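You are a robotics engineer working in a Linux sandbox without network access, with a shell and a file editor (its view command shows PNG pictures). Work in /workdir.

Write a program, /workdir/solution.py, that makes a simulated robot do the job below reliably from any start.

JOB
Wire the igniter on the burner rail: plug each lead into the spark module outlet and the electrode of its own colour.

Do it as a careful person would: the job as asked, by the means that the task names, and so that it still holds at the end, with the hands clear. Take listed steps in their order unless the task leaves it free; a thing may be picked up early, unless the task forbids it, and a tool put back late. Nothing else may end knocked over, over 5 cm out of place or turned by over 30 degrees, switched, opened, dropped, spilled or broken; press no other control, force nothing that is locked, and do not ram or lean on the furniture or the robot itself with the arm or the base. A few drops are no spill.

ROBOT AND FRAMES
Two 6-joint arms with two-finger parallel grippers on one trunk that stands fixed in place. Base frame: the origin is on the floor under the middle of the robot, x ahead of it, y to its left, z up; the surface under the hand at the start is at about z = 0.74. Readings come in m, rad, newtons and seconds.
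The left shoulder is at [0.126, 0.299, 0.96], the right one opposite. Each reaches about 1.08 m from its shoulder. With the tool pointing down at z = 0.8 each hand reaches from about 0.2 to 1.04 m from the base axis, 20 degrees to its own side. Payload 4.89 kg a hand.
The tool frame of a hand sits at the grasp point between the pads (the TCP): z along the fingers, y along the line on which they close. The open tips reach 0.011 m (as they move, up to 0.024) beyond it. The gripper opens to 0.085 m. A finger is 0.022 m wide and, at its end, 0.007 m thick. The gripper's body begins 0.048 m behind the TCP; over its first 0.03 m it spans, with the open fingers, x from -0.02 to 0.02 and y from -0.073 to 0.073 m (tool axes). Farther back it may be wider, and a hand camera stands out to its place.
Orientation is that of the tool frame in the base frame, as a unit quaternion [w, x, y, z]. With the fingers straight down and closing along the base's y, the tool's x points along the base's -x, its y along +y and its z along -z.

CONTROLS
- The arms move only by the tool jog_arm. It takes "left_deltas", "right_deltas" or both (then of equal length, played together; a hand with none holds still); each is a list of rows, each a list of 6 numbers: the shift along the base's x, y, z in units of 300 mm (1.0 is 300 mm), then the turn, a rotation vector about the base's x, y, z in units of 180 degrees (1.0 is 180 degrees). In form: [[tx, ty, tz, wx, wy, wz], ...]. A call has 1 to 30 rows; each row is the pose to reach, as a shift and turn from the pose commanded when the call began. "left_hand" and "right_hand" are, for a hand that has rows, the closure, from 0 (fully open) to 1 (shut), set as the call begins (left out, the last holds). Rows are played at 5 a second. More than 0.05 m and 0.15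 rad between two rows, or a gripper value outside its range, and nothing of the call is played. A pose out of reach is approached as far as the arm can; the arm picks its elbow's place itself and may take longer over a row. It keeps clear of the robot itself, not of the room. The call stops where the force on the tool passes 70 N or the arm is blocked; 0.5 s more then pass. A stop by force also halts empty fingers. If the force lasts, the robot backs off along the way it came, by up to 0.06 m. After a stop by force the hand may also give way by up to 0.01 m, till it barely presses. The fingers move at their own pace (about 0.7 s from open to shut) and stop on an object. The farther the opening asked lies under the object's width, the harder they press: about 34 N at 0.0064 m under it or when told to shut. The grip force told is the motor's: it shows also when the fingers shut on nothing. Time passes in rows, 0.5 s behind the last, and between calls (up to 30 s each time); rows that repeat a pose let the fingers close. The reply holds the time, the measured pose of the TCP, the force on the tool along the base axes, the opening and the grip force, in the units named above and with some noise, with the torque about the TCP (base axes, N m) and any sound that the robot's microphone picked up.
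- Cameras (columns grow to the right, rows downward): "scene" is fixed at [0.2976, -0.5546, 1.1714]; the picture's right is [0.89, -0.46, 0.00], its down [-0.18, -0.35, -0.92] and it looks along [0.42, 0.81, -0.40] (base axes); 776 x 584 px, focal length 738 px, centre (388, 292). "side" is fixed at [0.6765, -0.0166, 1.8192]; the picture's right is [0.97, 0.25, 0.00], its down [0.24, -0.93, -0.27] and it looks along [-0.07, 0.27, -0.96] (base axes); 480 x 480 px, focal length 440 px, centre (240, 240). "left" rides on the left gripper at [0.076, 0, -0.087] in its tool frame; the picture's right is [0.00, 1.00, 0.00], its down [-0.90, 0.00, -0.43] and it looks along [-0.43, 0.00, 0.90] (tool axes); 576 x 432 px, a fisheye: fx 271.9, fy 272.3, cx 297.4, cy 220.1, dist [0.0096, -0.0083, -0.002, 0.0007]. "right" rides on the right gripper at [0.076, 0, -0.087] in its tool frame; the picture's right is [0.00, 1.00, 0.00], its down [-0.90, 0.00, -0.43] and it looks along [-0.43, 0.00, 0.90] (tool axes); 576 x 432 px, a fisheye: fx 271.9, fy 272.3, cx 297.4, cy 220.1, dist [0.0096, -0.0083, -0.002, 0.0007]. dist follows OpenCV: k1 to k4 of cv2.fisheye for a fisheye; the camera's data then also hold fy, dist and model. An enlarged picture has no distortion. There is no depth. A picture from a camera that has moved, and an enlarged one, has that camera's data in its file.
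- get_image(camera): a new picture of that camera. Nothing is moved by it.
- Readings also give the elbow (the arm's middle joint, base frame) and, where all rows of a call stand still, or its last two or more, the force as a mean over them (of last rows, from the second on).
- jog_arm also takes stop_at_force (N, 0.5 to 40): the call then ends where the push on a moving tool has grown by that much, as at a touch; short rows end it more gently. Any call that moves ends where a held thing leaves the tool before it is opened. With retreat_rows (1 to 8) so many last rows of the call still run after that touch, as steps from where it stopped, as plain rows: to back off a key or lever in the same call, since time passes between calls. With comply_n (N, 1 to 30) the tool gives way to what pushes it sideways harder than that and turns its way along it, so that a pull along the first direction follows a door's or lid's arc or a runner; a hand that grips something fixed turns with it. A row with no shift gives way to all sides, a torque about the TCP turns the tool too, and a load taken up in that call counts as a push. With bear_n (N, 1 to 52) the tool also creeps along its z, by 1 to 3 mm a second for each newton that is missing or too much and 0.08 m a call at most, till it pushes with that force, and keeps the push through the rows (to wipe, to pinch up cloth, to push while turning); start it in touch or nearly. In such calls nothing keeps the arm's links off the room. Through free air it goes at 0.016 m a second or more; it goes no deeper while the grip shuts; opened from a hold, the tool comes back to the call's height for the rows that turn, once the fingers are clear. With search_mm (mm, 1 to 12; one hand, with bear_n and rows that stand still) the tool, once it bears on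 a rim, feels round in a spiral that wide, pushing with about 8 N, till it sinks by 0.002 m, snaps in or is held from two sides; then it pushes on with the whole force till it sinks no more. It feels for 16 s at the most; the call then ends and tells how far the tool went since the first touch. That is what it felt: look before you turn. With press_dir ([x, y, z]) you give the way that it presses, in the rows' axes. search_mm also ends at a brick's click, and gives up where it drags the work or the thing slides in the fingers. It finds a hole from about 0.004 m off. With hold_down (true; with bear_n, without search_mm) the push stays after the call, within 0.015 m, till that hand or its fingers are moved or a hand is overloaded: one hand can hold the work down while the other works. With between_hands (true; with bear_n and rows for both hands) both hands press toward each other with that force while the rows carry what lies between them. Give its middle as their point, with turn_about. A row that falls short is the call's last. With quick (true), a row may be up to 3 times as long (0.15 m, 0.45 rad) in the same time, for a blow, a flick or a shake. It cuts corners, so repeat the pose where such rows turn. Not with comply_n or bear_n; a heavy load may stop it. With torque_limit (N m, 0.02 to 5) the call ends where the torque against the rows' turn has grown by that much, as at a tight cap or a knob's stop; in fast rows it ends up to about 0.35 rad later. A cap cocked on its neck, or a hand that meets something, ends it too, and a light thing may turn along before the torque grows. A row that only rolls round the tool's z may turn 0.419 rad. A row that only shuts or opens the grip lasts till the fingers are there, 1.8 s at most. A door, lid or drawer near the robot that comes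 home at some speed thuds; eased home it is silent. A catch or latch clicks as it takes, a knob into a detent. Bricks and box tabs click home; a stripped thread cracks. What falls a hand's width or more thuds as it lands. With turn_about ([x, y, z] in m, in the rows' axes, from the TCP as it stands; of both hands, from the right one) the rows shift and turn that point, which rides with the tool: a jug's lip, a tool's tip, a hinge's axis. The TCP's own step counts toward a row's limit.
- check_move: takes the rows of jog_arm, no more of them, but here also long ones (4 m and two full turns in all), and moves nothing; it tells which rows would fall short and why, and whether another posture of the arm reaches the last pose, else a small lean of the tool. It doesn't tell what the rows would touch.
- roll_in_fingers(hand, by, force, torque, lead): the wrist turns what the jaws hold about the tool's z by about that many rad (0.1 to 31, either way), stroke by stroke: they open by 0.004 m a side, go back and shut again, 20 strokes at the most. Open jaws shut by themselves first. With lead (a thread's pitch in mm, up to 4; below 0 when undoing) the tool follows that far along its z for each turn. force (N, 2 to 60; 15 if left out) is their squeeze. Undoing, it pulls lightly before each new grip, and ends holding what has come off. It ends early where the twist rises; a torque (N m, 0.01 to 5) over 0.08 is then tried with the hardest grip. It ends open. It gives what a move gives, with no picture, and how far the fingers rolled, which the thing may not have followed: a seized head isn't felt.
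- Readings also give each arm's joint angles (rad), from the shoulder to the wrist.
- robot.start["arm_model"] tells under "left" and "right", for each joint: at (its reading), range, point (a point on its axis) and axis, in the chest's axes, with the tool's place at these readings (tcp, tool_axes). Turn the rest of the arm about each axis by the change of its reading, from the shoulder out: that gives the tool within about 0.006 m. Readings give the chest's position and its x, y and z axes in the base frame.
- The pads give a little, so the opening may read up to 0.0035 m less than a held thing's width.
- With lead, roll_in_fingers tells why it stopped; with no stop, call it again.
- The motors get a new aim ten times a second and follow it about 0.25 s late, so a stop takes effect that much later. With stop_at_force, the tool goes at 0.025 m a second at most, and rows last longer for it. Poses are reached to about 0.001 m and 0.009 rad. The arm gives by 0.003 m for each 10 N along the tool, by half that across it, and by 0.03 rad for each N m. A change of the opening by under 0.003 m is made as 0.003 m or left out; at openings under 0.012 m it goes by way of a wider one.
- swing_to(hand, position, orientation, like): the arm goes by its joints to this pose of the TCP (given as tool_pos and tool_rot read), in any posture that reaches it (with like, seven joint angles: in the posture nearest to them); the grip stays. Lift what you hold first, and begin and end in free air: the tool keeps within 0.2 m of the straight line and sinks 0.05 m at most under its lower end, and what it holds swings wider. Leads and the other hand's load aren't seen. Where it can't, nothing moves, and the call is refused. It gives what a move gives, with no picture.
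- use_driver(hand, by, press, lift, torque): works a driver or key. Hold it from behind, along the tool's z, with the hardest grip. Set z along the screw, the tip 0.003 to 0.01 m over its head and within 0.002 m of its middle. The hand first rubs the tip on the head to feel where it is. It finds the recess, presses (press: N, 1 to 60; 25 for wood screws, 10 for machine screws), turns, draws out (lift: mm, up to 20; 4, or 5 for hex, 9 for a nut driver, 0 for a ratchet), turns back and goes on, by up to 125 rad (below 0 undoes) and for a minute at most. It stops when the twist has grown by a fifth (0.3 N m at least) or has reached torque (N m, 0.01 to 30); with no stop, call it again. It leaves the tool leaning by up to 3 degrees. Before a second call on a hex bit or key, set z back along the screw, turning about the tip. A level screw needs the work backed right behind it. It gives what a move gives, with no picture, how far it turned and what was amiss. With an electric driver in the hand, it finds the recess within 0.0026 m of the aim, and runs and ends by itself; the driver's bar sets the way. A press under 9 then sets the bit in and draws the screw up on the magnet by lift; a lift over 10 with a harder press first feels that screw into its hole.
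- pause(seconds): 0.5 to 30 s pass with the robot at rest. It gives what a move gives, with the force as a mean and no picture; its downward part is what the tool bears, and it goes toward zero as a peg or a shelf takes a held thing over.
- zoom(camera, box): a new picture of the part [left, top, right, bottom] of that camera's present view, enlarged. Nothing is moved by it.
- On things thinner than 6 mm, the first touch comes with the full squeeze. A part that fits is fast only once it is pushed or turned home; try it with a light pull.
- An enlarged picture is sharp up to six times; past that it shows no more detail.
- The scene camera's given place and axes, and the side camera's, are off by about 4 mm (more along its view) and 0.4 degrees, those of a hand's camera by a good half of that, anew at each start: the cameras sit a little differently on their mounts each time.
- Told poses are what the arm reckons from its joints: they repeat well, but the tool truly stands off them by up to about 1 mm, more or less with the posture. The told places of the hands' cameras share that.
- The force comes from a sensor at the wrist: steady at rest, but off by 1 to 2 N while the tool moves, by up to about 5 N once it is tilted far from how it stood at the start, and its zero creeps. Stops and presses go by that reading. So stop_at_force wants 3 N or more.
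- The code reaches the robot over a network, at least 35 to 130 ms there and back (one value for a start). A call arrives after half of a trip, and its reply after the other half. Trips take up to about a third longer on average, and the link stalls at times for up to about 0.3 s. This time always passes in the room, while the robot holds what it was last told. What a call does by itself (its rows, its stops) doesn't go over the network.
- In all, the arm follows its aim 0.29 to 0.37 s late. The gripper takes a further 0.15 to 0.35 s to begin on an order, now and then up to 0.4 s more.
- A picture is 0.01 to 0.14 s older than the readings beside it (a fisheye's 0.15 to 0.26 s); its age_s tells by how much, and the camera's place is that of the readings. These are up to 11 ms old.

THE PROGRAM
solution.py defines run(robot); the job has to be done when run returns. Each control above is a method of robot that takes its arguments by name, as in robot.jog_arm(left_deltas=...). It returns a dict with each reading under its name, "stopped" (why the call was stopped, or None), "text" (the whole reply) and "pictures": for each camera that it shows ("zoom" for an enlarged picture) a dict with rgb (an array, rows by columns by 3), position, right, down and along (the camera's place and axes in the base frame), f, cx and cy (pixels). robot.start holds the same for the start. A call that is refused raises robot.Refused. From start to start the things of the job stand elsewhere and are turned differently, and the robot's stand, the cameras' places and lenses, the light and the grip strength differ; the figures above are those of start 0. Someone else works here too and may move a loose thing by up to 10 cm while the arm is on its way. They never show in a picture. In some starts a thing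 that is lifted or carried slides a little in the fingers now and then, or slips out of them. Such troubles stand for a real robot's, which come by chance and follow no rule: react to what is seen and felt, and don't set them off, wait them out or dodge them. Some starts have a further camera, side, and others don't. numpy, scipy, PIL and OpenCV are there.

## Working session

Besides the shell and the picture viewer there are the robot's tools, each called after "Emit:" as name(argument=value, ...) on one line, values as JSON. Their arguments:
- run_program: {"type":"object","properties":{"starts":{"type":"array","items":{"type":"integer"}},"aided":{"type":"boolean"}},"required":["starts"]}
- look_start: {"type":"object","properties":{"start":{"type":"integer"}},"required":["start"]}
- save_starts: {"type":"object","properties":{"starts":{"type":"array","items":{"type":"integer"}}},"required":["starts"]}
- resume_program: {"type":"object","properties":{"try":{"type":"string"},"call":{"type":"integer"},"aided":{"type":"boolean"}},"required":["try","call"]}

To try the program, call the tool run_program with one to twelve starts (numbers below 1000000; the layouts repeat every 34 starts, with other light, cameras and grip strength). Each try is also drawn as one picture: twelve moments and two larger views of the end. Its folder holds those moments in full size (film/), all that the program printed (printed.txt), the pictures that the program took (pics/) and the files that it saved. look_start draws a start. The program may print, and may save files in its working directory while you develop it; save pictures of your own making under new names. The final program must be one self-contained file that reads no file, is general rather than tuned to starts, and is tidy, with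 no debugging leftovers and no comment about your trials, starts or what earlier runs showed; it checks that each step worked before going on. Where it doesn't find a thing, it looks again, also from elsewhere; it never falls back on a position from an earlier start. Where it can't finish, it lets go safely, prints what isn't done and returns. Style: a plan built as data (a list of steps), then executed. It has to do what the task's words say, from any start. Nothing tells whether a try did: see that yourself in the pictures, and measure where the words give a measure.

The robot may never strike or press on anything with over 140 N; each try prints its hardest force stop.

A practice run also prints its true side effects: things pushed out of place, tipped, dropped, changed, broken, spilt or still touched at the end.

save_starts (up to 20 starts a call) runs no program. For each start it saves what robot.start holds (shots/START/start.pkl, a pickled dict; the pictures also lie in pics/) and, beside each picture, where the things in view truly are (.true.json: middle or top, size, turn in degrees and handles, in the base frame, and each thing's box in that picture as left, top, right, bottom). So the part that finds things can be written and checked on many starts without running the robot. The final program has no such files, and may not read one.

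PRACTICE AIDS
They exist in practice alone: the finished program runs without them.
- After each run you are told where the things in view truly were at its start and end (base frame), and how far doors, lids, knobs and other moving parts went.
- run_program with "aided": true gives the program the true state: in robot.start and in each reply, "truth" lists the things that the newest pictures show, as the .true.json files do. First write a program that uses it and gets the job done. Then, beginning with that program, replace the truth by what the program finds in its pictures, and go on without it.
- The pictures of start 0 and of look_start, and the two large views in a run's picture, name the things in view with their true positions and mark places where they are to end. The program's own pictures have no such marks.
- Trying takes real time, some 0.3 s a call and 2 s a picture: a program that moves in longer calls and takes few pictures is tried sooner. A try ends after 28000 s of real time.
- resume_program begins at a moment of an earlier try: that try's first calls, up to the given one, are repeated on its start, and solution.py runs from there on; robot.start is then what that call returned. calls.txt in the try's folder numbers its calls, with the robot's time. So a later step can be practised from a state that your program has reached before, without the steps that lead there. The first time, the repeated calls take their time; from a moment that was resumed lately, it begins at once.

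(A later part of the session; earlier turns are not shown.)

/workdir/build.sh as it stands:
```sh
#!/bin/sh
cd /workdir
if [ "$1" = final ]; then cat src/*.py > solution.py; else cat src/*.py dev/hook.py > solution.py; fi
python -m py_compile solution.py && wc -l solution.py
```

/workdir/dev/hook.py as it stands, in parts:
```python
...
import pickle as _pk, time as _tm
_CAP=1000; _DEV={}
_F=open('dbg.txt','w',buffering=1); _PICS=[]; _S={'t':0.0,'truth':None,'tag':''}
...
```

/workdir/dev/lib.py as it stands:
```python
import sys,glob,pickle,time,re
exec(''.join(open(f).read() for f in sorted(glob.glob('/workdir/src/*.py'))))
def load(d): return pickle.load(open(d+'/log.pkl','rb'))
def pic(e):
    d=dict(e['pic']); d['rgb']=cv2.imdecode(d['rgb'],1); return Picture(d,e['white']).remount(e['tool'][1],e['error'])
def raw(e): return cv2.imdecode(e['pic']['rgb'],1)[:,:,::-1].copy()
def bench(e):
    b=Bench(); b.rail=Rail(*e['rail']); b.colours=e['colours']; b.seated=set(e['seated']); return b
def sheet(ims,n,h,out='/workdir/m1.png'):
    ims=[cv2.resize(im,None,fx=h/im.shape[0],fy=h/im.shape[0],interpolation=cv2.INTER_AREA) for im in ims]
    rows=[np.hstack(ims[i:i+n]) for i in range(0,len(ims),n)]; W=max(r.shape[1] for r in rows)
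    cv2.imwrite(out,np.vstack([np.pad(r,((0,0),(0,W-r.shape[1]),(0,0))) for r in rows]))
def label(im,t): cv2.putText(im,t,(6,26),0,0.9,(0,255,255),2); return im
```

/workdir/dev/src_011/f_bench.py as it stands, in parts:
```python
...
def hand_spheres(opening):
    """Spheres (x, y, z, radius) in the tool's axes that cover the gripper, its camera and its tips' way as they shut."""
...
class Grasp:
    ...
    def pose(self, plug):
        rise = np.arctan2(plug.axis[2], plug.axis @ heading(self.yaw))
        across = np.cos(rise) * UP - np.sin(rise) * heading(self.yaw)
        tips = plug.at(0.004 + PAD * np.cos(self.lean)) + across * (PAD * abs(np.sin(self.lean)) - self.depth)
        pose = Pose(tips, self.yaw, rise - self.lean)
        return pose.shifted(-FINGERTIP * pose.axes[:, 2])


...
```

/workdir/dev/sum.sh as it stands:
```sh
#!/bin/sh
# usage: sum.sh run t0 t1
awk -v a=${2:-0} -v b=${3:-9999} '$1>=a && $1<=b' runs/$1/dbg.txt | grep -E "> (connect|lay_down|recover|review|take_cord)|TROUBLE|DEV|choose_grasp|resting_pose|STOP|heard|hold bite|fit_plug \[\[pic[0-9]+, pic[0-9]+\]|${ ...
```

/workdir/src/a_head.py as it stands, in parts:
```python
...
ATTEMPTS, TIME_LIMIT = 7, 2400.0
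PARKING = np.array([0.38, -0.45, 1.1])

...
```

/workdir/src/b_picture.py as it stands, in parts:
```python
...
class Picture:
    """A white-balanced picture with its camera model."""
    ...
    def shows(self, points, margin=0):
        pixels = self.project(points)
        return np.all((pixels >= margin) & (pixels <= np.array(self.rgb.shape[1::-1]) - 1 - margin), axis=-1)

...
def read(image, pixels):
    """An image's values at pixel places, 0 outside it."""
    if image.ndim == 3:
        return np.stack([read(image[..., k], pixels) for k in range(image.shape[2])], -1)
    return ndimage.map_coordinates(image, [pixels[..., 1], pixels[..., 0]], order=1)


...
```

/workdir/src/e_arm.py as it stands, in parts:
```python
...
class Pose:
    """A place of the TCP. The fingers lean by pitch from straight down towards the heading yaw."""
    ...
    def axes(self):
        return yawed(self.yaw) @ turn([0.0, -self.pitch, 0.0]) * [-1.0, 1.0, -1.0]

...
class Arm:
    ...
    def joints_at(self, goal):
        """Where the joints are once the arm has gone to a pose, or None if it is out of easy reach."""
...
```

```bash
cd /workdir && python - <<'E'
exec(open('/workdir/dev/lib.py').read())
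import os
class R: pass
ST=[pickle.load(open('shots/%d/start.pkl'%s,'rb')) for s in range(34)]
for park in ([0.38,-0.45,1.1],[0.38,-0.42,1.32],[0.33,-0.42,1.33],[0.3,-0.45,1.35]):
    n=0; ok=0; dmin=9
    for st in ST:
        p=Picture(st['pictures']['scene'],np.ones(3)); pose=Pose(np.array(park),0,0); sp=hand_spheres(0.085); pts=pose.position+sp[:,:3]@pose.axes.T
        front=(pts-p.position)@p.axes[2]>0
        n+=bool((p.shows(pts)&front).any()); dmin=min(dmin,(np.linalg.norm(pts-p.position,axis=1)-sp[:,3]).min())
        r=R(); r.start=st; j=Arm(r,'right').joints_at(pose); ok+=j is not None
    print(park,'in view',n,'reach',ok,'dmin %.2f'%dmin,None if j is None else j.round(2).tolist())
E
```

```text
[0.38, -0.45, 1.1] in view 10 reach 34 dmin -0.00 [[0.06, -0.42, 0.96], [0.13, -0.3, 0.96], [-0.11, -0.31, 1.33], [0.23, -0.51, 1.34], [0.29, -0.4, 1.34], [0.38, -0.45, 1.24], [0.38, -0.45, 1.1]]
[0.38, -0.42, 1.32] in view 0 reach 34 dmin 0.08 [[0.06, -0.42, 0.96], [0.12, -0.29, 0.96], [-0.07, -0.35, 1.36], [0.24, -0.49, 1.56], [0.29, -0.38, 1.56], [0.38, -0.42, 1.46], [0.38, -0.42, 1.32]]
[0.33, -0.42, 1.33] in view 0 reach 34 dmin 0.11 [[0.06, -0.42, 0.96], [0.13, -0.3, 0.96], [-0.1, -0.32, 1.34], [0.18, -0.48, 1.57], [0.24, -0.37, 1.57], [0.33, -0.42, 1.47], [0.33, -0.42, 1.33]]
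[0.3, -0.45, 1.35] in view 0 reach 34 dmin 0.11 [[0.06, -0.42, 0.96], [0.15, -0.32, 0.96], [-0.08, -0.29, 1.34], [0.14, -0.48, 1.59], [0.22, -0.38, 1.59], [0.3, -0.45, 1.49], [0.3, -0.45, 1.35]]
```

```bash
cd /workdir && sed -i 's/PARKING = np.array(\[0.38, -0.45, 1.1\])/PARKING = np.array([0.33, -0.42, 1.33])/' src/a_head.py && grep -h 'hold bite' runs/015_*/dbg.txt runs/011_*/dbg.txt | awk '{d=$6-$4; l=$10-$8; a=$12; if (d<-1.2||d>1.2||l>4||l<-4||a>3||a<-3) print; n++} END{print n}'; sh dev/sum.sh 015_start102 293 440 | cut -c1-170; sed -i "s/^_CAP=1000; _DEV={}/_CAP=1800; _DEV={'drop':0.25}/" dev/hook.py && ./build.sh
```

```text
  67.5    hold bite 6.0 -> 4.6 lean 45 -> 44 along 0.5
 228.2    hold bite 7.0 -> 5.1 lean 45 -> 46 along 1.2
 278.8    hold bite 7.0 -> 5.0 lean 45 -> 43 along -1.5
 400.9    hold bite 7.0 -> 10.6 lean 45 -> 44 along -1.3
 424.3    hold bite 10.6 -> 5.4 lean 44 -> 40 along 2.5
 479.0    hold bite 7.0 -> 5.1 lean 35 -> 34 along -1.1
 124.0    hold bite 6.0 -> 3.6 lean 50 -> 48 along -2.5
 194.5    hold bite 7.0 -> 4.4 lean 45 -> 43 along 1.8
 252.3    hold bite 7.0 -> 5.1 lean 45 -> 45 along -1.1
 301.6    hold bite 7.0 -> 5.4 lean 45 -> 43 along -1.3
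 467.1    hold bite 7.0 -> 4.3 lean 35 -> 33 along -1.4
 519.5    hold bite 7.0 -> 5.7 lean 50 -> 49 along 0.5
 225.4    hold bite 6.0 -> 4.8 lean 50 -> 49 along -1.8
 392.5    hold bite 7.0 -> 4.6 lean 20 -> 19 along -0.8
 387.3    hold bite 7.0 -> 8.4 lean 45 -> 45 along 0.8
 495.4    hold bite 7.0 -> 5.8 lean 50 -> 48 along -0.2
 370.0    hold bite 7.0 -> 9.5 lean 45 -> 45 along -0.7
 172.2    hold bite 7.0 -> 4.6 lean 45 -> 44 along -0.1
 450.3    hold bite 6.0 -> 4.5 lean 35 -> 31 along 1.2
 172.4    hold bite 7.0 -> 5.3 lean 45 -> 42 along -1.4
 377.1    hold bite 6.0 -> 7.5 lean 45 -> 45 along 0.9
 489.7    hold bite 7.0 -> 5.5 lean 35 -> 34 along 1.1
  65.0    hold bite 7.0 -> 5.7 lean 45 -> 43 along 1.7
 405.7    hold bite 7.0 -> 4.7 lean 35 -> 34 along 0.1
  69.1    hold bite 7.0 -> 5.5 lean 45 -> 43 along 0.3
 124.7    hold bite 7.0 -> 5.1 lean 45 -> 44 along 0.3
 349.9    hold bite 5.0 -> 6.5 lean 35 -> 35 along -0.9
 461.8    hold bite 7.0 -> 5.2 lean 40 -> 38 along -1.1
  70.1    hold bite 7.0 -> 4.4 lean 45 -> 44 along -1.5
 127.1    hold bite 7.0 -> 5.5 lean 50 -> 49 along -0.6
 402.5    hold bite 5.0 -> 3.8 lean 35 -> 34 along -1.5
 479.3    hold bite 6.0 -> 4.4 lean 50 -> 49 along 1.7
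  74.2    hold bite 6.0 -> 4.2 lean 45 -> 43 along 0.9
 133.0    hold bite 7.0 -> 5.8 lean 50 -> 48 along -0.9
 193.0    hold bite 7.0 -> 5.7 lean 45 -> 45 along 0.0
 417.0    hold bite 7.0 -> 5.1 lean 25 -> 25 along -0.1
124
 293.2 > connect [red, electrode] call 147
 301.1    fit pic39 [Plug(c=[0.6103, 0.0469, 0.7529] yaw=60 rise=14.3), [1.0, 1.0]] ERR [0.3, 1.9, -0.1] rise_true 14
 301.1    Grasp(yaw=69 lean=50 d=0.0035 o=0.022) 
 305.3    fit pic40 [Plug(c=[0.6105, 0.0468, 0.7535] yaw=60 rise=14.2), [1.0, 1.0]] ERR [0.5, 1.8, 0.5] rise_true 14
 305.3    Grasp(yaw=69 lean=50 d=0.0035 o=0.022) 
 311.4 > lay_down [red] call 160
 311.4    resting_pose [red] -> Pose([0.5919, 0.48, 0.7711] -71 -50) 
 333.9     jog#162 [0.5932, 0.4591, 0.9097] F [0.5, 0.4, -5.4] gap 0.0131 31.1 {'stop_at_force': 8} STOP row 19 : force
 349.2     jog#163 [0.6123, 0.1039, 0.9108] F [-0.3, -1.4, 2.7] gap 0.0131 31.0 {'stop_at_force': 8} STOP row 17 : force
 355.7     jog#164 [0.6127, 0.1034, 0.772] F [-0.5, -0.9, 2.7] gap 0.0127 30.7 {'stop_at_force': 4} STOP row 9 : force
 370.5    fit pic43 [Plug(c=[0.6106, 0.0889, 0.747] yaw=57 rise=0.0), [1.0, 1.0]] ERR [-0.4, 1.9, 0.0] rise_true 0
 370.5    Grasp(yaw=57 lean=45 d=0.0060 o=0.030) 
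 375.2    fit pic44 [Plug(c=[0.6106, 0.0889, 0.7469] yaw=57 rise=-0.0), [1.0, 1.0]] ERR [-0.4, 1.9, -0.1] rise_true 0
 375.2    Grasp(yaw=57 lean=45 d=0.0070 o=0.030) 
 400.9    hold bite 7.0 -> 10.6 lean 45 -> 44 along -1.3
 418.9     jog#190 [0.6987, 0.3992, 0.8267] F [-0.8, 3.5, 0.4] gap 0.0127 30.7 {'bear_n': 25} sank: [0.0006, 0.0026, -0.0084] | STOP row 11 
 424.3    hold bite 10.6 -> 5.4 lean 44 -> 40 along 2.5
 430.5     jog#196 [0.6918, 0.3982, 0.8166] F [-1.2, 4.4, 0.8] gap 0.0127 31.1 {'bear_n': 25} sank: [-0.0015, -0.0005, -0.0144] | heard: snap | STOP row 11 
 436.8 > connect [green, outlet] call 198
1342 solution.py
```

Emit:
run_program(starts=[3,8,13,21,25,30], aided=true)

```text
start 3: the program ran to its end; ended at 838 s after 415 calls; force stops 0; side effects: none; picture: runs/016_start3/film.png
truly, at the start (base frame, m): yellow igniter lead middle [0.823, 0.778, 0.746]; yellow plug middle [0.727, 0.83, 0.75], turned -106.0 degrees; yellow plug middle [0.714, 0.784, 0.75], turned -106.0 degrees; blue igniter lead middle [0.79, 0.667, 0.746]; blue plug middle [0.695, 0.719, 0.75], turned -106.0 degrees; blue plug middle [0.682, 0.673, 0.75], turned -106.0 degrees; red igniter lead middle [0.852, 0.106, 0.746]; red plug middle [0.758, 0.161, 0.75], turned -108.0 degrees; red plug middle [0.744, 0.116, 0.75], turned -108.0 degrees; green igniter lead middle [0.817, -0.004, 0.746]; green plug middle [0.723, 0.051, 0.75], turned -108.0 degrees; green plug middle [0.708, 0.005, 0.75], turned -108.0 degrees; second lead tray middle [0.804, 0.061, 0.747], turned -108.0 degrees
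truly, at the end (base frame, m): yellow igniter lead middle [0.743, 0.376, 0.818]; yellow plug middle [0.719, 0.434, 0.803], turned -96.0 degrees; yellow plug middle [0.648, 0.344, 0.803], turned -94.0 degrees; blue igniter lead middle [0.72, 0.357, 0.814]; blue plug middle [0.721, 0.282, 0.803], turned -28.0 degrees; blue plug middle [0.648, 0.379, 0.803], turned -97.0 degrees; red igniter lead middle [0.664, 0.504, 0.818]; red plug middle [0.647, 0.413, 0.803], turned -94.0 degrees; red plug middle [0.718, 0.51, 0.803], turned -5.0 degrees; green igniter lead middle [0.724, 0.426, 0.822]; green plug middle [0.647, 0.447, 0.803], turned -91.0 degrees; green plug middle [0.72, 0.358, 0.803], turned -25.0 degrees; burner rail middle [0.713, 0.396, 0.766], turned -89.0 degrees
blue electrode: dev drop
red electrode: dev drop
All four leads are plugged in at both ends.

start 8: the program ran to its end; ended at 698 s after 357 calls; force stops 0; side effects: none; picture: runs/016_start8/film.png
truly, at the start (base frame, m): yellow igniter lead middle [0.786, 0.793, 0.746]; yellow plug middle [0.677, 0.795, 0.75], turned -78.0 degrees; yellow plug middle [0.687, 0.748, 0.75], turned -78.0 degrees; blue igniter lead middle [0.809, 0.679, 0.746]; blue plug middle [0.701, 0.681, 0.75], turned -78.0 degrees; blue plug middle [0.71, 0.634, 0.75], turned -78.0 degrees; red igniter lead middle [0.76, 0.101, 0.746]; red plug middle [0.653, 0.121, 0.75], turned -88.0 degrees; red plug middle [0.654, 0.073, 0.75], turned -88.0 degrees; green igniter lead middle [0.764, -0.015, 0.746]; green plug middle [0.657, 0.005, 0.75], turned -88.0 degrees; green plug middle [0.658, -0.043, 0.75], turned -88.0 degrees; second lead tray middle [0.729, 0.042, 0.747], turned -88.0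 degrees; burner rail middle [0.668, 0.384, 0.766], turned -84.0 degrees
truly, at the end (base frame, m): yellow igniter lead middle [0.697, 0.347, 0.828]; yellow plug middle [0.672, 0.423, 0.803], turned -113.0 degrees; yellow plug middle [0.608, 0.327, 0.803], turned -85.0 degrees; blue igniter lead middle [0.689, 0.313, 0.81]; blue plug middle [0.686, 0.271, 0.803], turned -73.0 degrees; blue plug middle [0.605, 0.361, 0.803], turned -88.0 degrees; red igniter lead middle [0.682, 0.409, 0.836]; red plug middle [0.664, 0.498, 0.803], turned -149.0 degrees; red plug middle [0.602, 0.395, 0.803], turned -23.0 degrees; green igniter lead middle [0.695, 0.407, 0.853]; green plug middle [0.599, 0.428, 0.803], turned -87.0 degrees; green plug middle [0.679, 0.347, 0.803], turned -147.0 degrees; burner rail middle [0.668, 0.384, 0.766], turned -84.0 degrees
red outlet: dev drop
red electrode: the fingers met something above the plug
green electrode: dev drop
All four leads are plugged in at both ends.

start 13: the program ran to its end; ended at 1033 s after 568 calls; force stops 0; side effects: none; picture: runs/016_start13/film.png
truly, at the start (base frame, m): yellow igniter lead middle [0.847, 0.709, 0.746]; yellow plug middle [0.759, 0.774, 0.75], turned -114.0 degrees; yellow plug middle [0.74, 0.73, 0.75], turned -114.0 degrees; blue igniter lead middle [0.801, 0.603, 0.746]; blue plug middle [0.713, 0.667, 0.75], turned -114.0 degrees; blue plug middle [0.693, 0.623, 0.75], turned -114.0 degrees; red igniter lead middle [0.775, 0.075, 0.746]; red plug middle [0.667, 0.093, 0.75], turned -87.0 degrees; red plug middle [0.67, 0.045, 0.75], turned -87.0 degrees; green igniter lead middle [0.781, -0.041, 0.746]; green plug middle [0.674, -0.023, 0.75], turned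 -87.0 degrees; green plug middle [0.677, -0.071, 0.75], turned -87.0 degrees; second lead tray middle [0.746, 0.015, 0.747], turned -87.0 degrees; burner rail middle [0.696, 0.33, 0.766], turned -91.0 degrees; first lead tray middle [0.794, 0.669, 0.747], turned -114.0 degrees
truly, at the end (base frame, m): yellow igniter lead middle [0.726, 0.295, 0.835]; yellow plug middle [0.703, 0.368, 0.803], turned -115.0 degrees; yellow plug middle [0.63, 0.28, 0.803], turned -88.0 degrees; blue igniter lead middle [0.672, 0.262, 0.811]; blue plug middle [0.701, 0.216, 0.803], turned -130.0 degrees; blue plug middle [0.63, 0.314, 0.803], turned 151.0 degrees; red igniter lead middle [0.715, 0.372, 0.84]; red plug middle [0.631, 0.348, 0.803], turned -87.0 degrees; red plug middle [0.704, 0.444, 0.803], turned -82.0 degrees; green igniter lead middle [0.849, 0.332, 0.761]; green plug middle [0.723, 0.272, 0.768], turned 82.0 degrees; green plug middle [0.874, 0.355, 0.747], turned -122.0 degrees; burner rail middle [0.696, 0.33, 0.766], turned -91.0 degrees
yellow electrode: dev drop
green outlet: dev drop
green outlet: the fingers can get neither at the plug nor at its cord
green electrode: the fingers can get neither at the plug nor at its cord
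green outlet: the fingers can get neither at the plug nor at its cord
green electrode: the fingers can get neither at the plug nor at its cord
green outlet: the fingers met something above the plug
green outlet: the fingers can get neither at the plug nor at its cord
green electrode: the fingers shut to 0.0000 m, not to 0.0036 m
green electrode: the fingers can get neither at the plug nor at its cord
green outlet: the fingers shut to 0.0000 m, not to 0.0036 m
green outlet: the fingers shut to 0.0000 m, not to 0.0036 m
green outlet: the fingers can get neither at the plug nor at its cord
green electrode: the fingers shut to 0.0000 m, not to 0.0036 m
green electrode: the fingers shut to 0.0000 m, not to 0.0036 m
green electrode: the fingers can get neither at the plug nor at its cord
Not plugged in: green outlet, green electrode

start 21: the program ran to its end; ended at 502 s after 258 calls; force stops 0; side effects: none; picture: runs/016_start21/film.png
truly, at the start (base frame, m): yellow igniter lead middle [0.707, 0.801, 0.746]; yellow plug middle [0.6, 0.821, 0.75], turned -88.0 degrees; yellow plug middle [0.601, 0.774, 0.75], turned -88.0 degrees; blue igniter lead middle [0.71, 0.685, 0.746]; blue plug middle [0.603, 0.706, 0.75], turned -88.0 degrees; blue plug middle [0.605, 0.658, 0.75], turned -88.0 degrees; red igniter lead middle [0.722, 0.122, 0.746]; red plug middle [0.616, 0.146, 0.75], turned -90.0 degrees; red plug middle [0.616, 0.098, 0.75], turned -90.0 degrees; green igniter lead middle [0.722, 0.006, 0.746]; green plug middle [0.616, 0.03, 0.75], turned -90.0 degrees; green plug middle [0.615, -0.018, 0.75], turned -90.0 degrees; second lead tray middle [0.69, 0.064, 0.747], turned -90.0 degrees
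truly, at the end (base frame, m): yellow igniter lead middle [0.736, 0.358, 0.822]; yellow plug middle [0.706, 0.43, 0.803], turned -135.0 degrees; yellow plug middle [0.651, 0.33, 0.803], turned -90.0 degrees; blue igniter lead middle [0.735, 0.316, 0.822]; blue plug middle [0.733, 0.281, 0.803], turned -98.0 degrees; blue plug middle [0.645, 0.364, 0.803], turned -78.0 degrees; red igniter lead middle [0.677, 0.453, 0.816]; red plug middle [0.639, 0.397, 0.803], turned 73.0 degrees; red plug middle [0.693, 0.505, 0.803], turned 25.0 degrees; green igniter lead middle [0.724, 0.426, 0.861]; green plug middle [0.633, 0.43, 0.803], turned -89.0 degrees; green plug middle [0.719, 0.355, 0.803], turned -70.0 degrees; burner rail middle [0.706, 0.392, 0.766], turned -80.0 degrees
red outlet: dev drop
All four leads are plugged in at both ends.

start 25: the program ran to its end; ended at 612 s after 303 calls; force stops 0; side effects: none; picture: runs/016_start25/film.png
truly, at the start (base frame, m): yellow igniter lead middle [0.825, 0.772, 0.746]; yellow plug middle [0.725, 0.815, 0.75], turned -101.0 degrees; yellow plug middle [0.716, 0.768, 0.75], turned -101.0 degrees; blue igniter lead middle [0.803, 0.658, 0.746]; blue plug middle [0.703, 0.702, 0.75], turned -101.0 degrees; blue plug middle [0.694, 0.654, 0.75], turned -101.0 degrees; red igniter lead middle [0.743, 0.1, 0.746]; red plug middle [0.642, 0.14, 0.75], turned -99.0 degrees; red plug middle [0.634, 0.093, 0.75], turned -99.0 degrees; green igniter lead middle [0.725, -0.014, 0.746]; green plug middle [0.624, 0.026, 0.75], turned -99.0 degrees; green plug middle [0.617, -0.022, 0.75], turned -99.0 degrees; second lead tray middle [0.702, 0.048, 0.747], turned -99.0 degrees; burner rail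 middle [0.709, 0.384, 0.766], turned -88.0 degrees
truly, at the end (base frame, m): yellow igniter lead middle [0.735, 0.351, 0.824]; yellow plug middle [0.714, 0.422, 0.803], turned -92.0 degrees; yellow plug middle [0.646, 0.33, 0.803], turned -94.0 degrees; blue igniter lead middle [0.698, 0.279, 0.808]; blue plug middle [0.721, 0.27, 0.803], turned -118.0 degrees; blue plug middle [0.645, 0.364, 0.803], turned -90.0 degrees; red igniter lead middle [0.714, 0.451, 0.814]; red plug middle [0.643, 0.398, 0.803], turned -85.0 degrees; red plug middle [0.711, 0.498, 0.803], turned 14.0 degrees; green igniter lead middle [0.731, 0.416, 0.863]; green plug middle [0.642, 0.432, 0.803], turned -88.0 degrees; green plug middle [0.717, 0.346, 0.803], turned -77.0 degrees; burner rail middle [0.709, 0.384, 0.766], turned -88.0 degrees
red electrode: dev drop
red electrode: the fingers shut to 0.0000 m, not to 0.013 m
All four leads are plugged in at both ends.

start 30: the program ran to its end; ended at 1232 s after 580 calls; force stops 0; side effects: none; picture: runs/016_start30/film.png
truly, at the start (base frame, m): yellow igniter lead middle [0.795, 0.734, 0.746]; yellow plug middle [0.701, 0.789, 0.75], turned -108.0 degrees; yellow plug middle [0.687, 0.744, 0.75], turned -108.0 degrees; blue igniter lead middle [0.759, 0.624, 0.746]; blue plug middle [0.666, 0.679, 0.75], turned -108.0 degrees; blue plug middle [0.651, 0.633, 0.75], turned -108.0 degrees; red igniter lead middle [0.783, 0.046, 0.746]; red plug middle [0.684, 0.092, 0.75], turned -102.0 degrees; red plug middle [0.674, 0.045, 0.75], turned -102.0 degrees; green igniter lead middle [0.757, -0.067, 0.746]; green plug middle [0.659, -0.021, 0.75], turned -102.0 degrees; green plug middle [0.648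, -0.068, 0.75], turned -102.0 degrees; burner rail middle [0.714, 0.338, 0.766], turned -84.0 degrees; second lead tray middle [0.738, -0.004, 0.747], turned -102.0 degrees
truly, at the end (base frame, m): yellow igniter lead middle [0.718, 0.339, 0.828]; yellow plug middle [0.654, 0.281, 0.804], turned -127.0 degrees; yellow plug middle [0.717, 0.377, 0.803], turned 75.0 degrees; blue igniter lead middle [0.723, 0.283, 0.811]; blue plug middle [0.732, 0.226, 0.803], turned -145.0 degrees; blue plug middle [0.651, 0.315, 0.803], turned -26.0 degrees; red igniter lead middle [0.718, 0.385, 0.812]; red plug middle [0.647, 0.349, 0.803], turned -77.0 degrees; red plug middle [0.709, 0.452, 0.803], turned -30.0 degrees; green igniter lead middle [0.735, 0.375, 0.819]; green plug middle [0.644, 0.382, 0.803], turned -81.0 degrees; green plug middle [0.725, 0.301, 0.803], turned -49.0 degrees; burner rail middle [0.714, 0.338, 0.766], turned -84.0 degrees
blue electrode: dev drop
yellow outlet: dev drop
yellow electrode: the fingers met something above the plug
yellow electrode: the fingers can get neither at the plug nor at its cord
yellow electrode: the fingers can get neither at the plug nor at its cord
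yellow electrode: the fingers met something above the plug
yellow electrode: the plug does not sit well in the fingers
yellow electrode: dev drop
All four leads are plugged in at both ends.
```

```bash
cd /workdir && python dev/brief.py 016 | cut -c1-700; sh dev/sum.sh 016_start13 430 700 'trace_cord|take_cord' | cut -c1-170 | head -50; cat dev/v1.py; python - <<'E'
exec(open('/workdir/dev/lib.py').read())
L=load('runs/016_start13'); print([(i,round(e['t']),e['tag'][:9]) for i,e in enumerate(L) if 470<e['t']<640])
E
```

```text
016_start13 | bo@34 ok | be@85 ok | yo@141 ok | ye@198 DROP221 [225 dev drop] ok | ro@273 ok | re@323 ok | go@376 DROP412 [416 dev drop] CORD425 pop438 LAY438 LAY481 LAY520 CORD549 LAY566 CORD599 [605 the fingers can get neither at the plu] | ge@605 CORD610 [616 the fingers can get neither at the plu] REV | go@627 CORD633 LAY648 CORD669 [674 the fingers can get neither at the plu] | ge@674 CORD680 [686 the fingers can get neither at the plu] | bo@686 ok REV | go@749 CORD755 [768 the fingers met something above the pl] LAY788 CORD828 [834 the fingers can get neither at the plu] | ge@834 CORD839 [858 the fingers shut to 0.0000 m, not to 0] CORD868 [873 the fingers can get neither at the plu] R
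016_start21 | bo@31 ok | be@81 ok | yo@135 ok | ye@192 ok | ro@239 DROP273 [277 dev drop] ok | re@326 ok | go@383 ok | ge@438 ok REV END  502.4 
016_start25 | bo@35 ok | be@90 ok | yo@147 ok | ye@208 ok | ro@261 ok | re@315 DROP348 [353 dev drop] [372 the fingers shut to 0.0000 m, not to 0] LAY409 ok | go@481 nosnap p34 ok | ge@544 ok REV END  611.8 
016_start3 | bo@34 ok | be@85 LAY126 DROP182 thud184 [186 dev drop] LAY217 ok | yo@287 ok | ye@345 ok | ro@397 ok | re@447 LAY469 DROP531 [535 dev drop] CORD552 LAY570 ok | go@643 ok | ge@698 LAY720 ok REV END  838.4 
016_start30 | bo@34 LAY73 ok | be@161 DROP186 [191 dev drop] ok | yo@245 DROP290 [295 dev drop] ok | ye@356 CORD392 LAY413 [461 the fingers met something above the pl] LAY487 LAY530 CORD561 [567 the fingers can get neither at the plu] | ro@567 ok | re@619 ok | go@675 ok | ge@734 ok REV | ye@799 CORD806 [812 the fingers can get neither at the plu] REV | ye@826 CORD834 LAY857 [909 the fingers met something above the pl] CORD929 LAY949 [1013 the plug does not sit well in the fing] LAY1013 DROP1077 [1081 dev drop] CORD1097 LAY1116 nosnap p34 nosnap ok REV END 1232.2 
      moved 126 977 second lead tray [11.  3.  0. -3.]
      moved 147 1188 second lead tray [ 8.  2.  0. -1.]
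016_start8 | bo@34 ok | be@87 CORD97 LAY112 ok | yo@194 ok | ye@252 LAY288 ok | ro@372 DROP407 [411 dev drop] ok | re@473 [490 the fingers met something above the pl] ok | go@538 ok | ge@598 DROP630 [634 dev drop] ok REV END  697.5 
 430.6    trace_cord [[pic55, pic56], green] -> arr(med 0.6776 max 0.8489) 
 438.5     jog#233 [0.6498, 0.3073, 0.8785] F [-0.6, 0.7, 1.1] gap 0.0028 41.2 {} heard: pop
 438.5 > lay_down [green] call 233
 438.5    resting_pose [green] -> Pose([0.8666, 0.3615, 0.7668] -125 0) 
 455.0     jog#236 [0.8677, 0.3611, 0.8144] F [0.1, -0.8, 3.8] gap 0.0028 41.0 {'stop_at_force': 4} STOP row 6 : force
 470.2    fit pic58 [Plug(c=[0.8948, 0.3651, 0.7466] yaw=-53 rise=-0.2), [1.0, 1.0]] ERR [1.8, -0.9, -0.4] rise_true 0
 470.2    Grasp(yaw=-53 lean=10 d=0.0060 o=0.022) 
 475.4    fit pic59 [Plug(c=[0.8942, 0.365, 0.7474] yaw=-54 rise=0.3), [1.0, 0.9806]] ERR [1.2, -1.0, 0.4] rise_true 0
 475.4    Grasp(yaw=-54 lean=10 d=0.0070 o=0.022) 
 479.8     jog#251 [0.8985, 0.3597, 0.7656] F [-1.2, 0.4, 1.6] gap 0.022 0.0 {'stop_at_force': 4} STOP row 6 : force
 481.9 > lay_down [green] call 253
 481.9   ! resting_pose TROUBLE there is no room to lay the plug down
 495.6     jog#256 [0.8985, 0.3599, 0.7661] F [-1.4, 0.3, 1.8] gap 0.0128 40.4 {'stop_at_force': 4} STOP row 9 : force
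 510.1    fit pic62 [Plug(c=[0.8955, 0.3659, 0.7469] yaw=-52 rise=-0.4), [1.0, 1.0]] ERR [1.5, -0.1, 0.9] rise_true 0
 510.1    Grasp(yaw=-52 lean=10 d=0.0060 o=0.030) 
 514.2    fit pic63 [Plug(c=[0.8952, 0.3659, 0.7471] yaw=-52 rise=0.5), [1.0, 1.0]] ERR [1.2, -0.1, 1.1] rise_true 0
 514.2    Grasp(yaw=-52 lean=10 d=0.0060 o=0.030) 
 520.7 > lay_down [green] call 271
 520.7   ! resting_pose TROUBLE there is no room to lay the plug down
 534.3     jog#274 [0.9001, 0.3591, 0.7662] F [-1.6, 0.1, 1.4] gap 0.0128 40.8 {'stop_at_force': 4} STOP row 9 : force
 549.9    fit pic66 [Plug(c=[0.7084, 0.1145, 0.7526] yaw=45 rise=14.1), [0.5729, 1.0]] ERR [1.4, -0.5, 0.6] rise_true 13
 549.9    None 
 549.9 > take_cord [green, Plug(c=[0.7084, 0.1145, 0.7526] yaw=45 rise=14.1), [Plug(c=[0.891, 0.3653, 0.7613] yaw=-75 rise=60.0), Plug(c=[0.8611, 0.3621, 0.7487] yaw=-75 
 557.3    trace_cord [[pic68, pic69], green] -> arr(med 0.7581 max 0.8250) 
 566.7 > lay_down [green] call 294
 566.7    resting_pose [green] -> Pose([0.7825, 0.0933, 0.7668] 26 0) 
 583.2     jog#297 [0.782, 0.0935, 0.7679] F [0.1, 0.0, 0.4] gap 0.0012 40.9 {'stop_at_force': 4} STOP row 9 : force
 599.9    fit pic74 [Plug(c=[0.7167, 0.2522, 0.7626] yaw=10 rise=13.5), [0.7876, 0.5746]] ERR [-2.3, 0.2, -4.4] rise_true 0
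 599.9    None 
 599.9 > take_cord [green, Plug(c=[0.7167, 0.2522, 0.7626] yaw=10 rise=13.5), [Plug(c=[0.8442, 0.3159, 0.7487] yaw=-98 rise=35.0)]] call 309
 605.8    trace_cord [[pic76, pic77], green] -> [[0.7406, 0.2566, 0.7684], [0.7458, 0.2591, 0.7701]] 
 605.8   ! take_cord TROUBLE the fingers can get neither at the plug nor at its cord
 605.8   ! take TROUBLE the fingers can get neither at the plug nor at its cord
 605.8 > connect [green, electrode] call 313
 610.4    fit pic79 [Plug(c=[0.72, 0.2514, 0.7665] yaw=17 rise=0.5), [0.8772, 0.8357]] ERR [1.0, -0.6, -0.5] rise_true 0
 610.4    None 
 610.4 > take_cord [green, Plug(c=[0.72, 0.2514, 0.7665] yaw=17 rise=0.5), [Plug(c=[0.6537, 0.2475, 0.7487] yaw=53 rise=35.0), Plug(c=[0.8444, 0.3148, 0.7487] yaw=-90 ris
 616.1    trace_cord [[pic81, pic82], green] -> [[0.7439, 0.2588, 0.7667], [0.7487, 0.2596, 0.7701]] 
 616.1   ! take_cord TROUBLE the fingers can get neither at the plug nor at its cord
 616.1   ! take TROUBLE the fingers can get neither at the plug nor at its cord
 616.1 > review [] call 322
 627.7 > connect [green, outlet] call 330
 633.5    fit pic88 [Plug(c=[0.6566, 0.2475, 0.7682] yaw=57 rise=8.2), [1.0, 1.0]] ERR [1.6, -0.5, 0.2] rise_true 8
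 633.5    None 
 633.5 > take_cord [green, Plug(c=[0.6566, 0.2475, 0.7682] yaw=57 rise=8.2), [Plug(c=[0.7168, 0.2515, 0.7842] yaw=15 rise=35.0)]] call 335
 639.1    trace_cord [[pic90, pic91], green] -> arr(med 0.7031 max 0.8496) 
 648.3 > lay_down [green] call 345
 648.3    resting_pose [green] -> Pose([0.7839, 0.573, 0.7668] -87 0) 
 651.8     jog#346 [0.6767, 0.2778, 0.863] F [-2.0, -0.4, -2.0] gap 0.002 41.0 {'stop_at_force': 8} STOP row 2 : force
 653.2     jog#347 [0.6758, 0.2777, 0.8707] F [-2.6, -0.1, -3.3] gap 0.002 40.6 {'stop_at_force': 8} STOP row 1 : force
exec(open('/workdir/dev/lib.py').read())
L=load('/workdir/runs/'+sys.argv[1])
idx=[int(a) for a in sys.argv[3:]]
sheet([label(raw(L[i]),'%d t%.0f'%(i,L[i]['t'])) for i in idx],int(sys.argv[2]),int(1500/int(sys.argv[2])*0.75))
[(59, 470, 'measure g'), (60, 475, 'measure g'), (61, 507, 'overview '), (62, 507, 'overview '), (63, 510, 'measure g'), (64, 514, 'measure g'), (65, 546, 'overview '), (66, 546, 'overview '), (67, 550, 'measure g'), (68, 555, 'take_cord'), (69, 557, 'take_cord'), (70, 594, 'overview '), (71, 594, 'overview '), (72, 594, 'overview '), (73, 597, 'overview '), (74, 597, 'overview '), (75, 600, 'measure g'), (76, 603, 'take_cord'), (77, 606, 'take_cord'), (78, 608, 'overview '), (79, 608, 'overview '), (80, 610, 'measure g'), (81, 614, 'take_cord'), (82, 616, 'take_cord'), (83, 619, 'overview '), (84, 622, 'rail_view'), (85, 625, 'rail_view'), (86, 628, 'rail_view'), (87, 630, 'overview '), (88, 630, 'overview '), (89, 634, 'measure g'), (90, 637, 'take_cord'), (91, 639, 'take_cord')]
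```

```bash
cd /workdir && sh dev/sum.sh 016_start13 400 440 'trace_cord|take_cord|pinch' | cut -c1-200; python dev/v1.py 016_start13 4 52 53 54 55 56 57 61 70 73 74 83 84
```

```text
 412.7   ! DEV DROP
 416.7   ! plug_in TROUBLE dev drop
 416.7 > recover [green] call 217
 425.5    fit pic53 [Plug(c=[0.636, 0.328, 0.814] yaw=-65 rise=59.6), [0.9744, 0.8083]] ERR [1.0, 0.0, 0.0] rise_true 58
 425.5    None 
 425.5 > take_cord [green, Plug(c=[0.636, 0.328, 0.814] yaw=-65 rise=59.6), []] call 224
 430.6    trace_cord [[pic55, pic56], green] -> arr(med 0.6776 max 0.8489) 
 432.8 > pinch [Plug(c=[0.6466, 0.3098, 0.8481] yaw=-47 rise=0.0), Grasp(yaw=-47 lean=0 d=0.0080 o=0.022), 0.004] call 229
 438.5     jog#233 [0.6498, 0.3073, 0.8785] F [-0.6, 0.7, 1.1] gap 0.0028 41.2 {} heard: pop
 438.5 > lay_down [green] call 233
 438.5    resting_pose [green] -> Pose([0.8666, 0.3615, 0.7668] -125 0) 
```

View /workdir/m1.png

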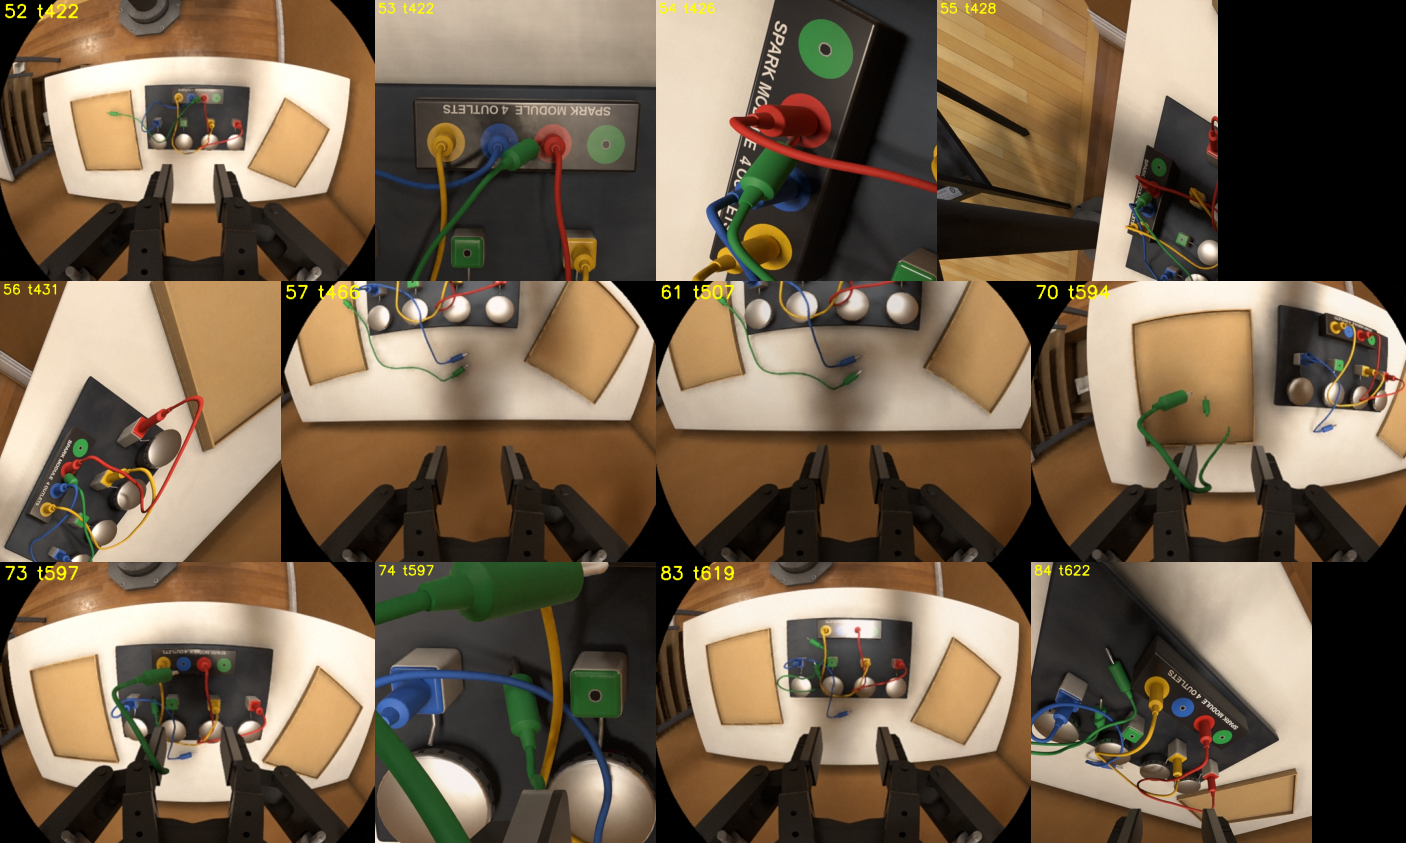

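```bash
cd /workdir && sh dev/sum.sh 016_start30 356 570 'trace_cord|take_cord' | cut -c1-150; sh dev/sum.sh 016_start8 473 495 | cut -c1-170;  sh dev/sum.sh 016_start25 353 375 | cut -c1-170; python - <<'E'
exec(open('/workdir/dev/lib.py').read())
L=load('runs/016_start30'); print([(i,round(e['t']),e['tag'][:7]) for i,e in enumerate(L) if 356<e['t']<570])
L=load('runs/016_start8'); print([(i,round(e['t']),e['tag'][:7]) for i,e in enumerate(L) if 473<e['t']<500])
L=load('runs/016_start25'); print([(i,round(e['t']),e['tag'][:7]) for i,e in enumerate(L) if 353<e['t']<380])
E
```

```text
 356.4 > connect [yellow, electrode] call 171
 392.9    fit pic54 [Plug(c=[0.6688, 0.288, 0.7976] yaw=-75 rise=0.1), [0.6265, 0.8102]] ERR [1.8, 1.0, -1.4] rise_true 0
 392.9    None 
 392.9 > take_cord [yellow, Plug(c=[0.6688, 0.288, 0.7976] yaw=-75 rise=0.1), []] call 196
 403.4    trace_cord [[pic56, pic57], yellow] -> arr(med 0.7185 max 0.8307) 
 413.7 > lay_down [yellow] call 207
 413.7    resting_pose [yellow] -> Pose([0.8417, 0.3409, 0.7668] -162 0) 
 433.0     jog#210 [0.8422, 0.3412, 0.7645] F [-0.2, -0.7, 1.0] gap 0.0017 40.4 {'stop_at_force': 4} STOP row 9 : force
 453.4    fit pic59 [Plug(c=[0.84, 0.3619, 0.7472] yaw=-110 rise=-0.8), [0.8852, 0.9]] ERR [1.0, 0.9, 0.2] rise_true 0
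 453.4    Grasp(yaw=-110 lean=-15 d=0.0070 o=0.022) 
 457.4    fit pic60 [Plug(c=[0.8399, 0.3623, 0.7476] yaw=-111 rise=-0.1), [0.9, 1.0]] ERR [0.9, 1.3, 0.6] rise_true 0
 457.4    Grasp(yaw=-111 lean=-15 d=0.0070 o=0.022) 
 461.5     jog#224 [0.8411, 0.3647, 0.7736] F [0.2, 0.7, 0.1] gap 0.0215 0.0 {'stop_at_force': 4} STOP row 6 : force
 461.5   ! pinch TROUBLE the fingers met something above the plug
 461.5   ! take TROUBLE the fingers met something above the plug
 461.5 > recover [yellow] call 224
 476.9    fit pic63 [Plug(c=[0.8388, 0.3613, 0.7464] yaw=-110 rise=-0.2), [0.8966, 0.9137]] ERR [1.8, 0.3, -0.6] rise_true 0
 476.9    Grasp(yaw=-110 lean=-30 d=0.0060 o=0.022) 
 481.1    fit pic64 [Plug(c=[0.8384, 0.3615, 0.7473] yaw=-110 rise=-0.7), [0.9137, 1.0]] ERR [1.4, 0.5, 0.3] rise_true 0
 481.1    Grasp(yaw=-110 lean=-30 d=0.0070 o=0.022) 
 487.8 > lay_down [yellow] call 237
 487.8   ! resting_pose TROUBLE there is no room to lay the plug down
 501.7     jog#240 [0.8409, 0.3699, 0.7674] F [-0.2, 0.8, 1.8] gap 0.0133 39.9 {'stop_at_force': 4} STOP row 9 : force
 519.4    fit pic67 [Plug(c=[0.835, 0.3614, 0.7468] yaw=-101 rise=0.2), [0.7759, 0.9143]] ERR [1.0, 0.4, -0.2] rise_true 0
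 519.4    Grasp(yaw=-111 lean=-30 d=0.0035 o=0.022) 
 523.8    fit pic68 [Plug(c=[0.8347, 0.3616, 0.7473] yaw=-101 rise=-0.3), [0.9143, 1.0]] ERR [0.7, 0.6, 0.3] rise_true 0
 523.8    Grasp(yaw=-110 lean=-30 d=0.0035 o=0.022) 
 530.2 > lay_down [yellow] call 255
 530.2   ! resting_pose TROUBLE there is no room to lay the plug down
 543.9     jog#258 [0.838, 0.3703, 0.7696] F [-0.5, 0.6, 1.6] gap 0.0133 40.6 {'stop_at_force': 4} STOP row 9 : force
 561.8    fit pic71 [Plug(c=[0.8338, 0.3538, 0.7467] yaw=-102 rise=0.2), [0.7414, 0.8857]] ERR [1.8, 0.8, -0.3] rise_true 0
 561.8    None 
 561.8 > take_cord [yellow, Plug(c=[0.8338, 0.3538, 0.7467] yaw=-102 rise=0.2), [Plug(c=[0.6875, 0.0934, 0.7516] yaw=-8 rise=0.0), Plug(c=[0.6778, 0.0
 567.8    trace_cord [[pic73, pic74], yellow] -> arr(med 0.7496 max 0.8286) 
 567.8   ! take_cord TROUBLE the fingers can get neither at the plug nor at its cord
 567.8   ! take TROUBLE the fingers can get neither at the plug nor at its cord
 567.8 > connect [red, outlet] call 270
 473.0 > connect [red, electrode] call 234
 482.1    fit pic58 [Plug(c=[0.6453, 0.3744, 0.7672] yaw=59 rise=0.2), [0.9725, 0.8714]] ERR [1.3, 0.4, 0.2] rise_true 0
 482.1    Grasp(yaw=59 lean=20 d=0.0070 o=0.022) 
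 485.8    fit pic59 [Plug(c=[0.6462, 0.3737, 0.7692] yaw=61 rise=-3.1), [0.8714, 0.8302]] ERR [1.2, -0.3, 2.2] rise_true 0
 485.8    Grasp(yaw=51 lean=10 d=0.0070 o=0.030) 
 490.1     jog#246 [0.6515, 0.3814, 0.8047] F [0.0, 0.7, 2.2] gap 0.0295 0.0 {'stop_at_force': 4} STOP row 5 : force
 490.1   ! pinch TROUBLE the fingers met something above the plug
 490.1   ! take TROUBLE the fingers met something above the plug
 490.1 > recover [red] call 246
 353.2   ! plug_in TROUBLE dev drop
 353.2 > recover [red] call 172
 361.9    fit pic43 [Plug(c=[0.6772, 0.3049, 0.8046] yaw=-26 rise=26.3), [0.9909, 0.7143]] ERR [1.2, 0.9, 0.6] rise_true 27
 361.9    Grasp(yaw=-26 lean=45 d=0.0070 o=0.030) 
 365.8    fit pic44 [Plug(c=[0.6767, 0.3051, 0.8043] yaw=-26 rise=26.3), [0.812, 1.0]] ERR [0.7, 1.1, 0.3] rise_true 27
 365.8    Grasp(yaw=-26 lean=45 d=0.0070 o=0.030) 
 371.4     jog#185 [0.684, 0.3017, 0.8268] F [0.3, 0.7, -0.4] gap 0.0 35.4 {} STOP row 1 : the held thing left the tool
 372.8   ! pinch TROUBLE the fingers shut to 0.0000 m, not to 0.013 m
 372.8   ! take TROUBLE the fingers shut to 0.0000 m, not to 0.013 m
 372.8 > recover [red] call 186
[(41, 361, 'overvie'), (42, 364, 'overvie'), (43, 364, 'overvie'), (44, 369, 'overvie'), (45, 369, 'overvie'), (46, 369, 'overvie'), (47, 373, 'overvie'), (48, 376, 'overvie'), (49, 381, 'overvie'), (50, 381, 'overvie'), (51, 384, 'overvie'), (52, 384, 'overvie'), (53, 388, 'overvie'), (54, 388, 'overvie'), (55, 393, 'measure'), (56, 401, 'take_co'), (57, 403, 'take_co'), (58, 448, 'overvie'), (59, 448, 'overvie'), (60, 453, 'measure'), (61, 457, 'measure'), (62, 472, 'overvie'), (63, 472, 'overvie'), (64, 477, 'measure'), (65, 481, 'measure'), (66, 515, 'overvie'), (67, 515, 'overvie'), (68, 519, 'measure'), (69, 524, 'measure'), (70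, 557, 'overvie'), (71, 557, 'overvie'), (72, 562, 'measure'), (73, 565, 'take_co'), (74, 568, 'take_co')]
[(56, 478, 'overvie'), (57, 478, 'overvie'), (58, 478, 'overvie'), (59, 482, 'measure'), (60, 486, 'measure'), (61, 498, 'overvie'), (62, 498, 'overvie')]
[(42, 358, 'overvie'), (43, 358, 'overvie'), (44, 362, 'measure'), (45, 366, 'measure'), (46, 380, 'overvie'), (47, 380, 'overvie')]
```

```bash
cd /workdir && python - <<'E'
exec(open('/workdir/dev/lib.py').read())
A=load('runs/016_start30');B=load('runs/016_start8');C=load('runs/016_start25')
sheet([label(raw(L[i]),'%d t%.0f'%(i,L[i]['t'])) for L,i in [(A,42),(A,54),(A,55),(A,57),(A,58),(A,60),(A,61),(A,73),(B,59),(B,60),(C,44),(C,45)]],4,300)
E
```

```text
(no output)
```

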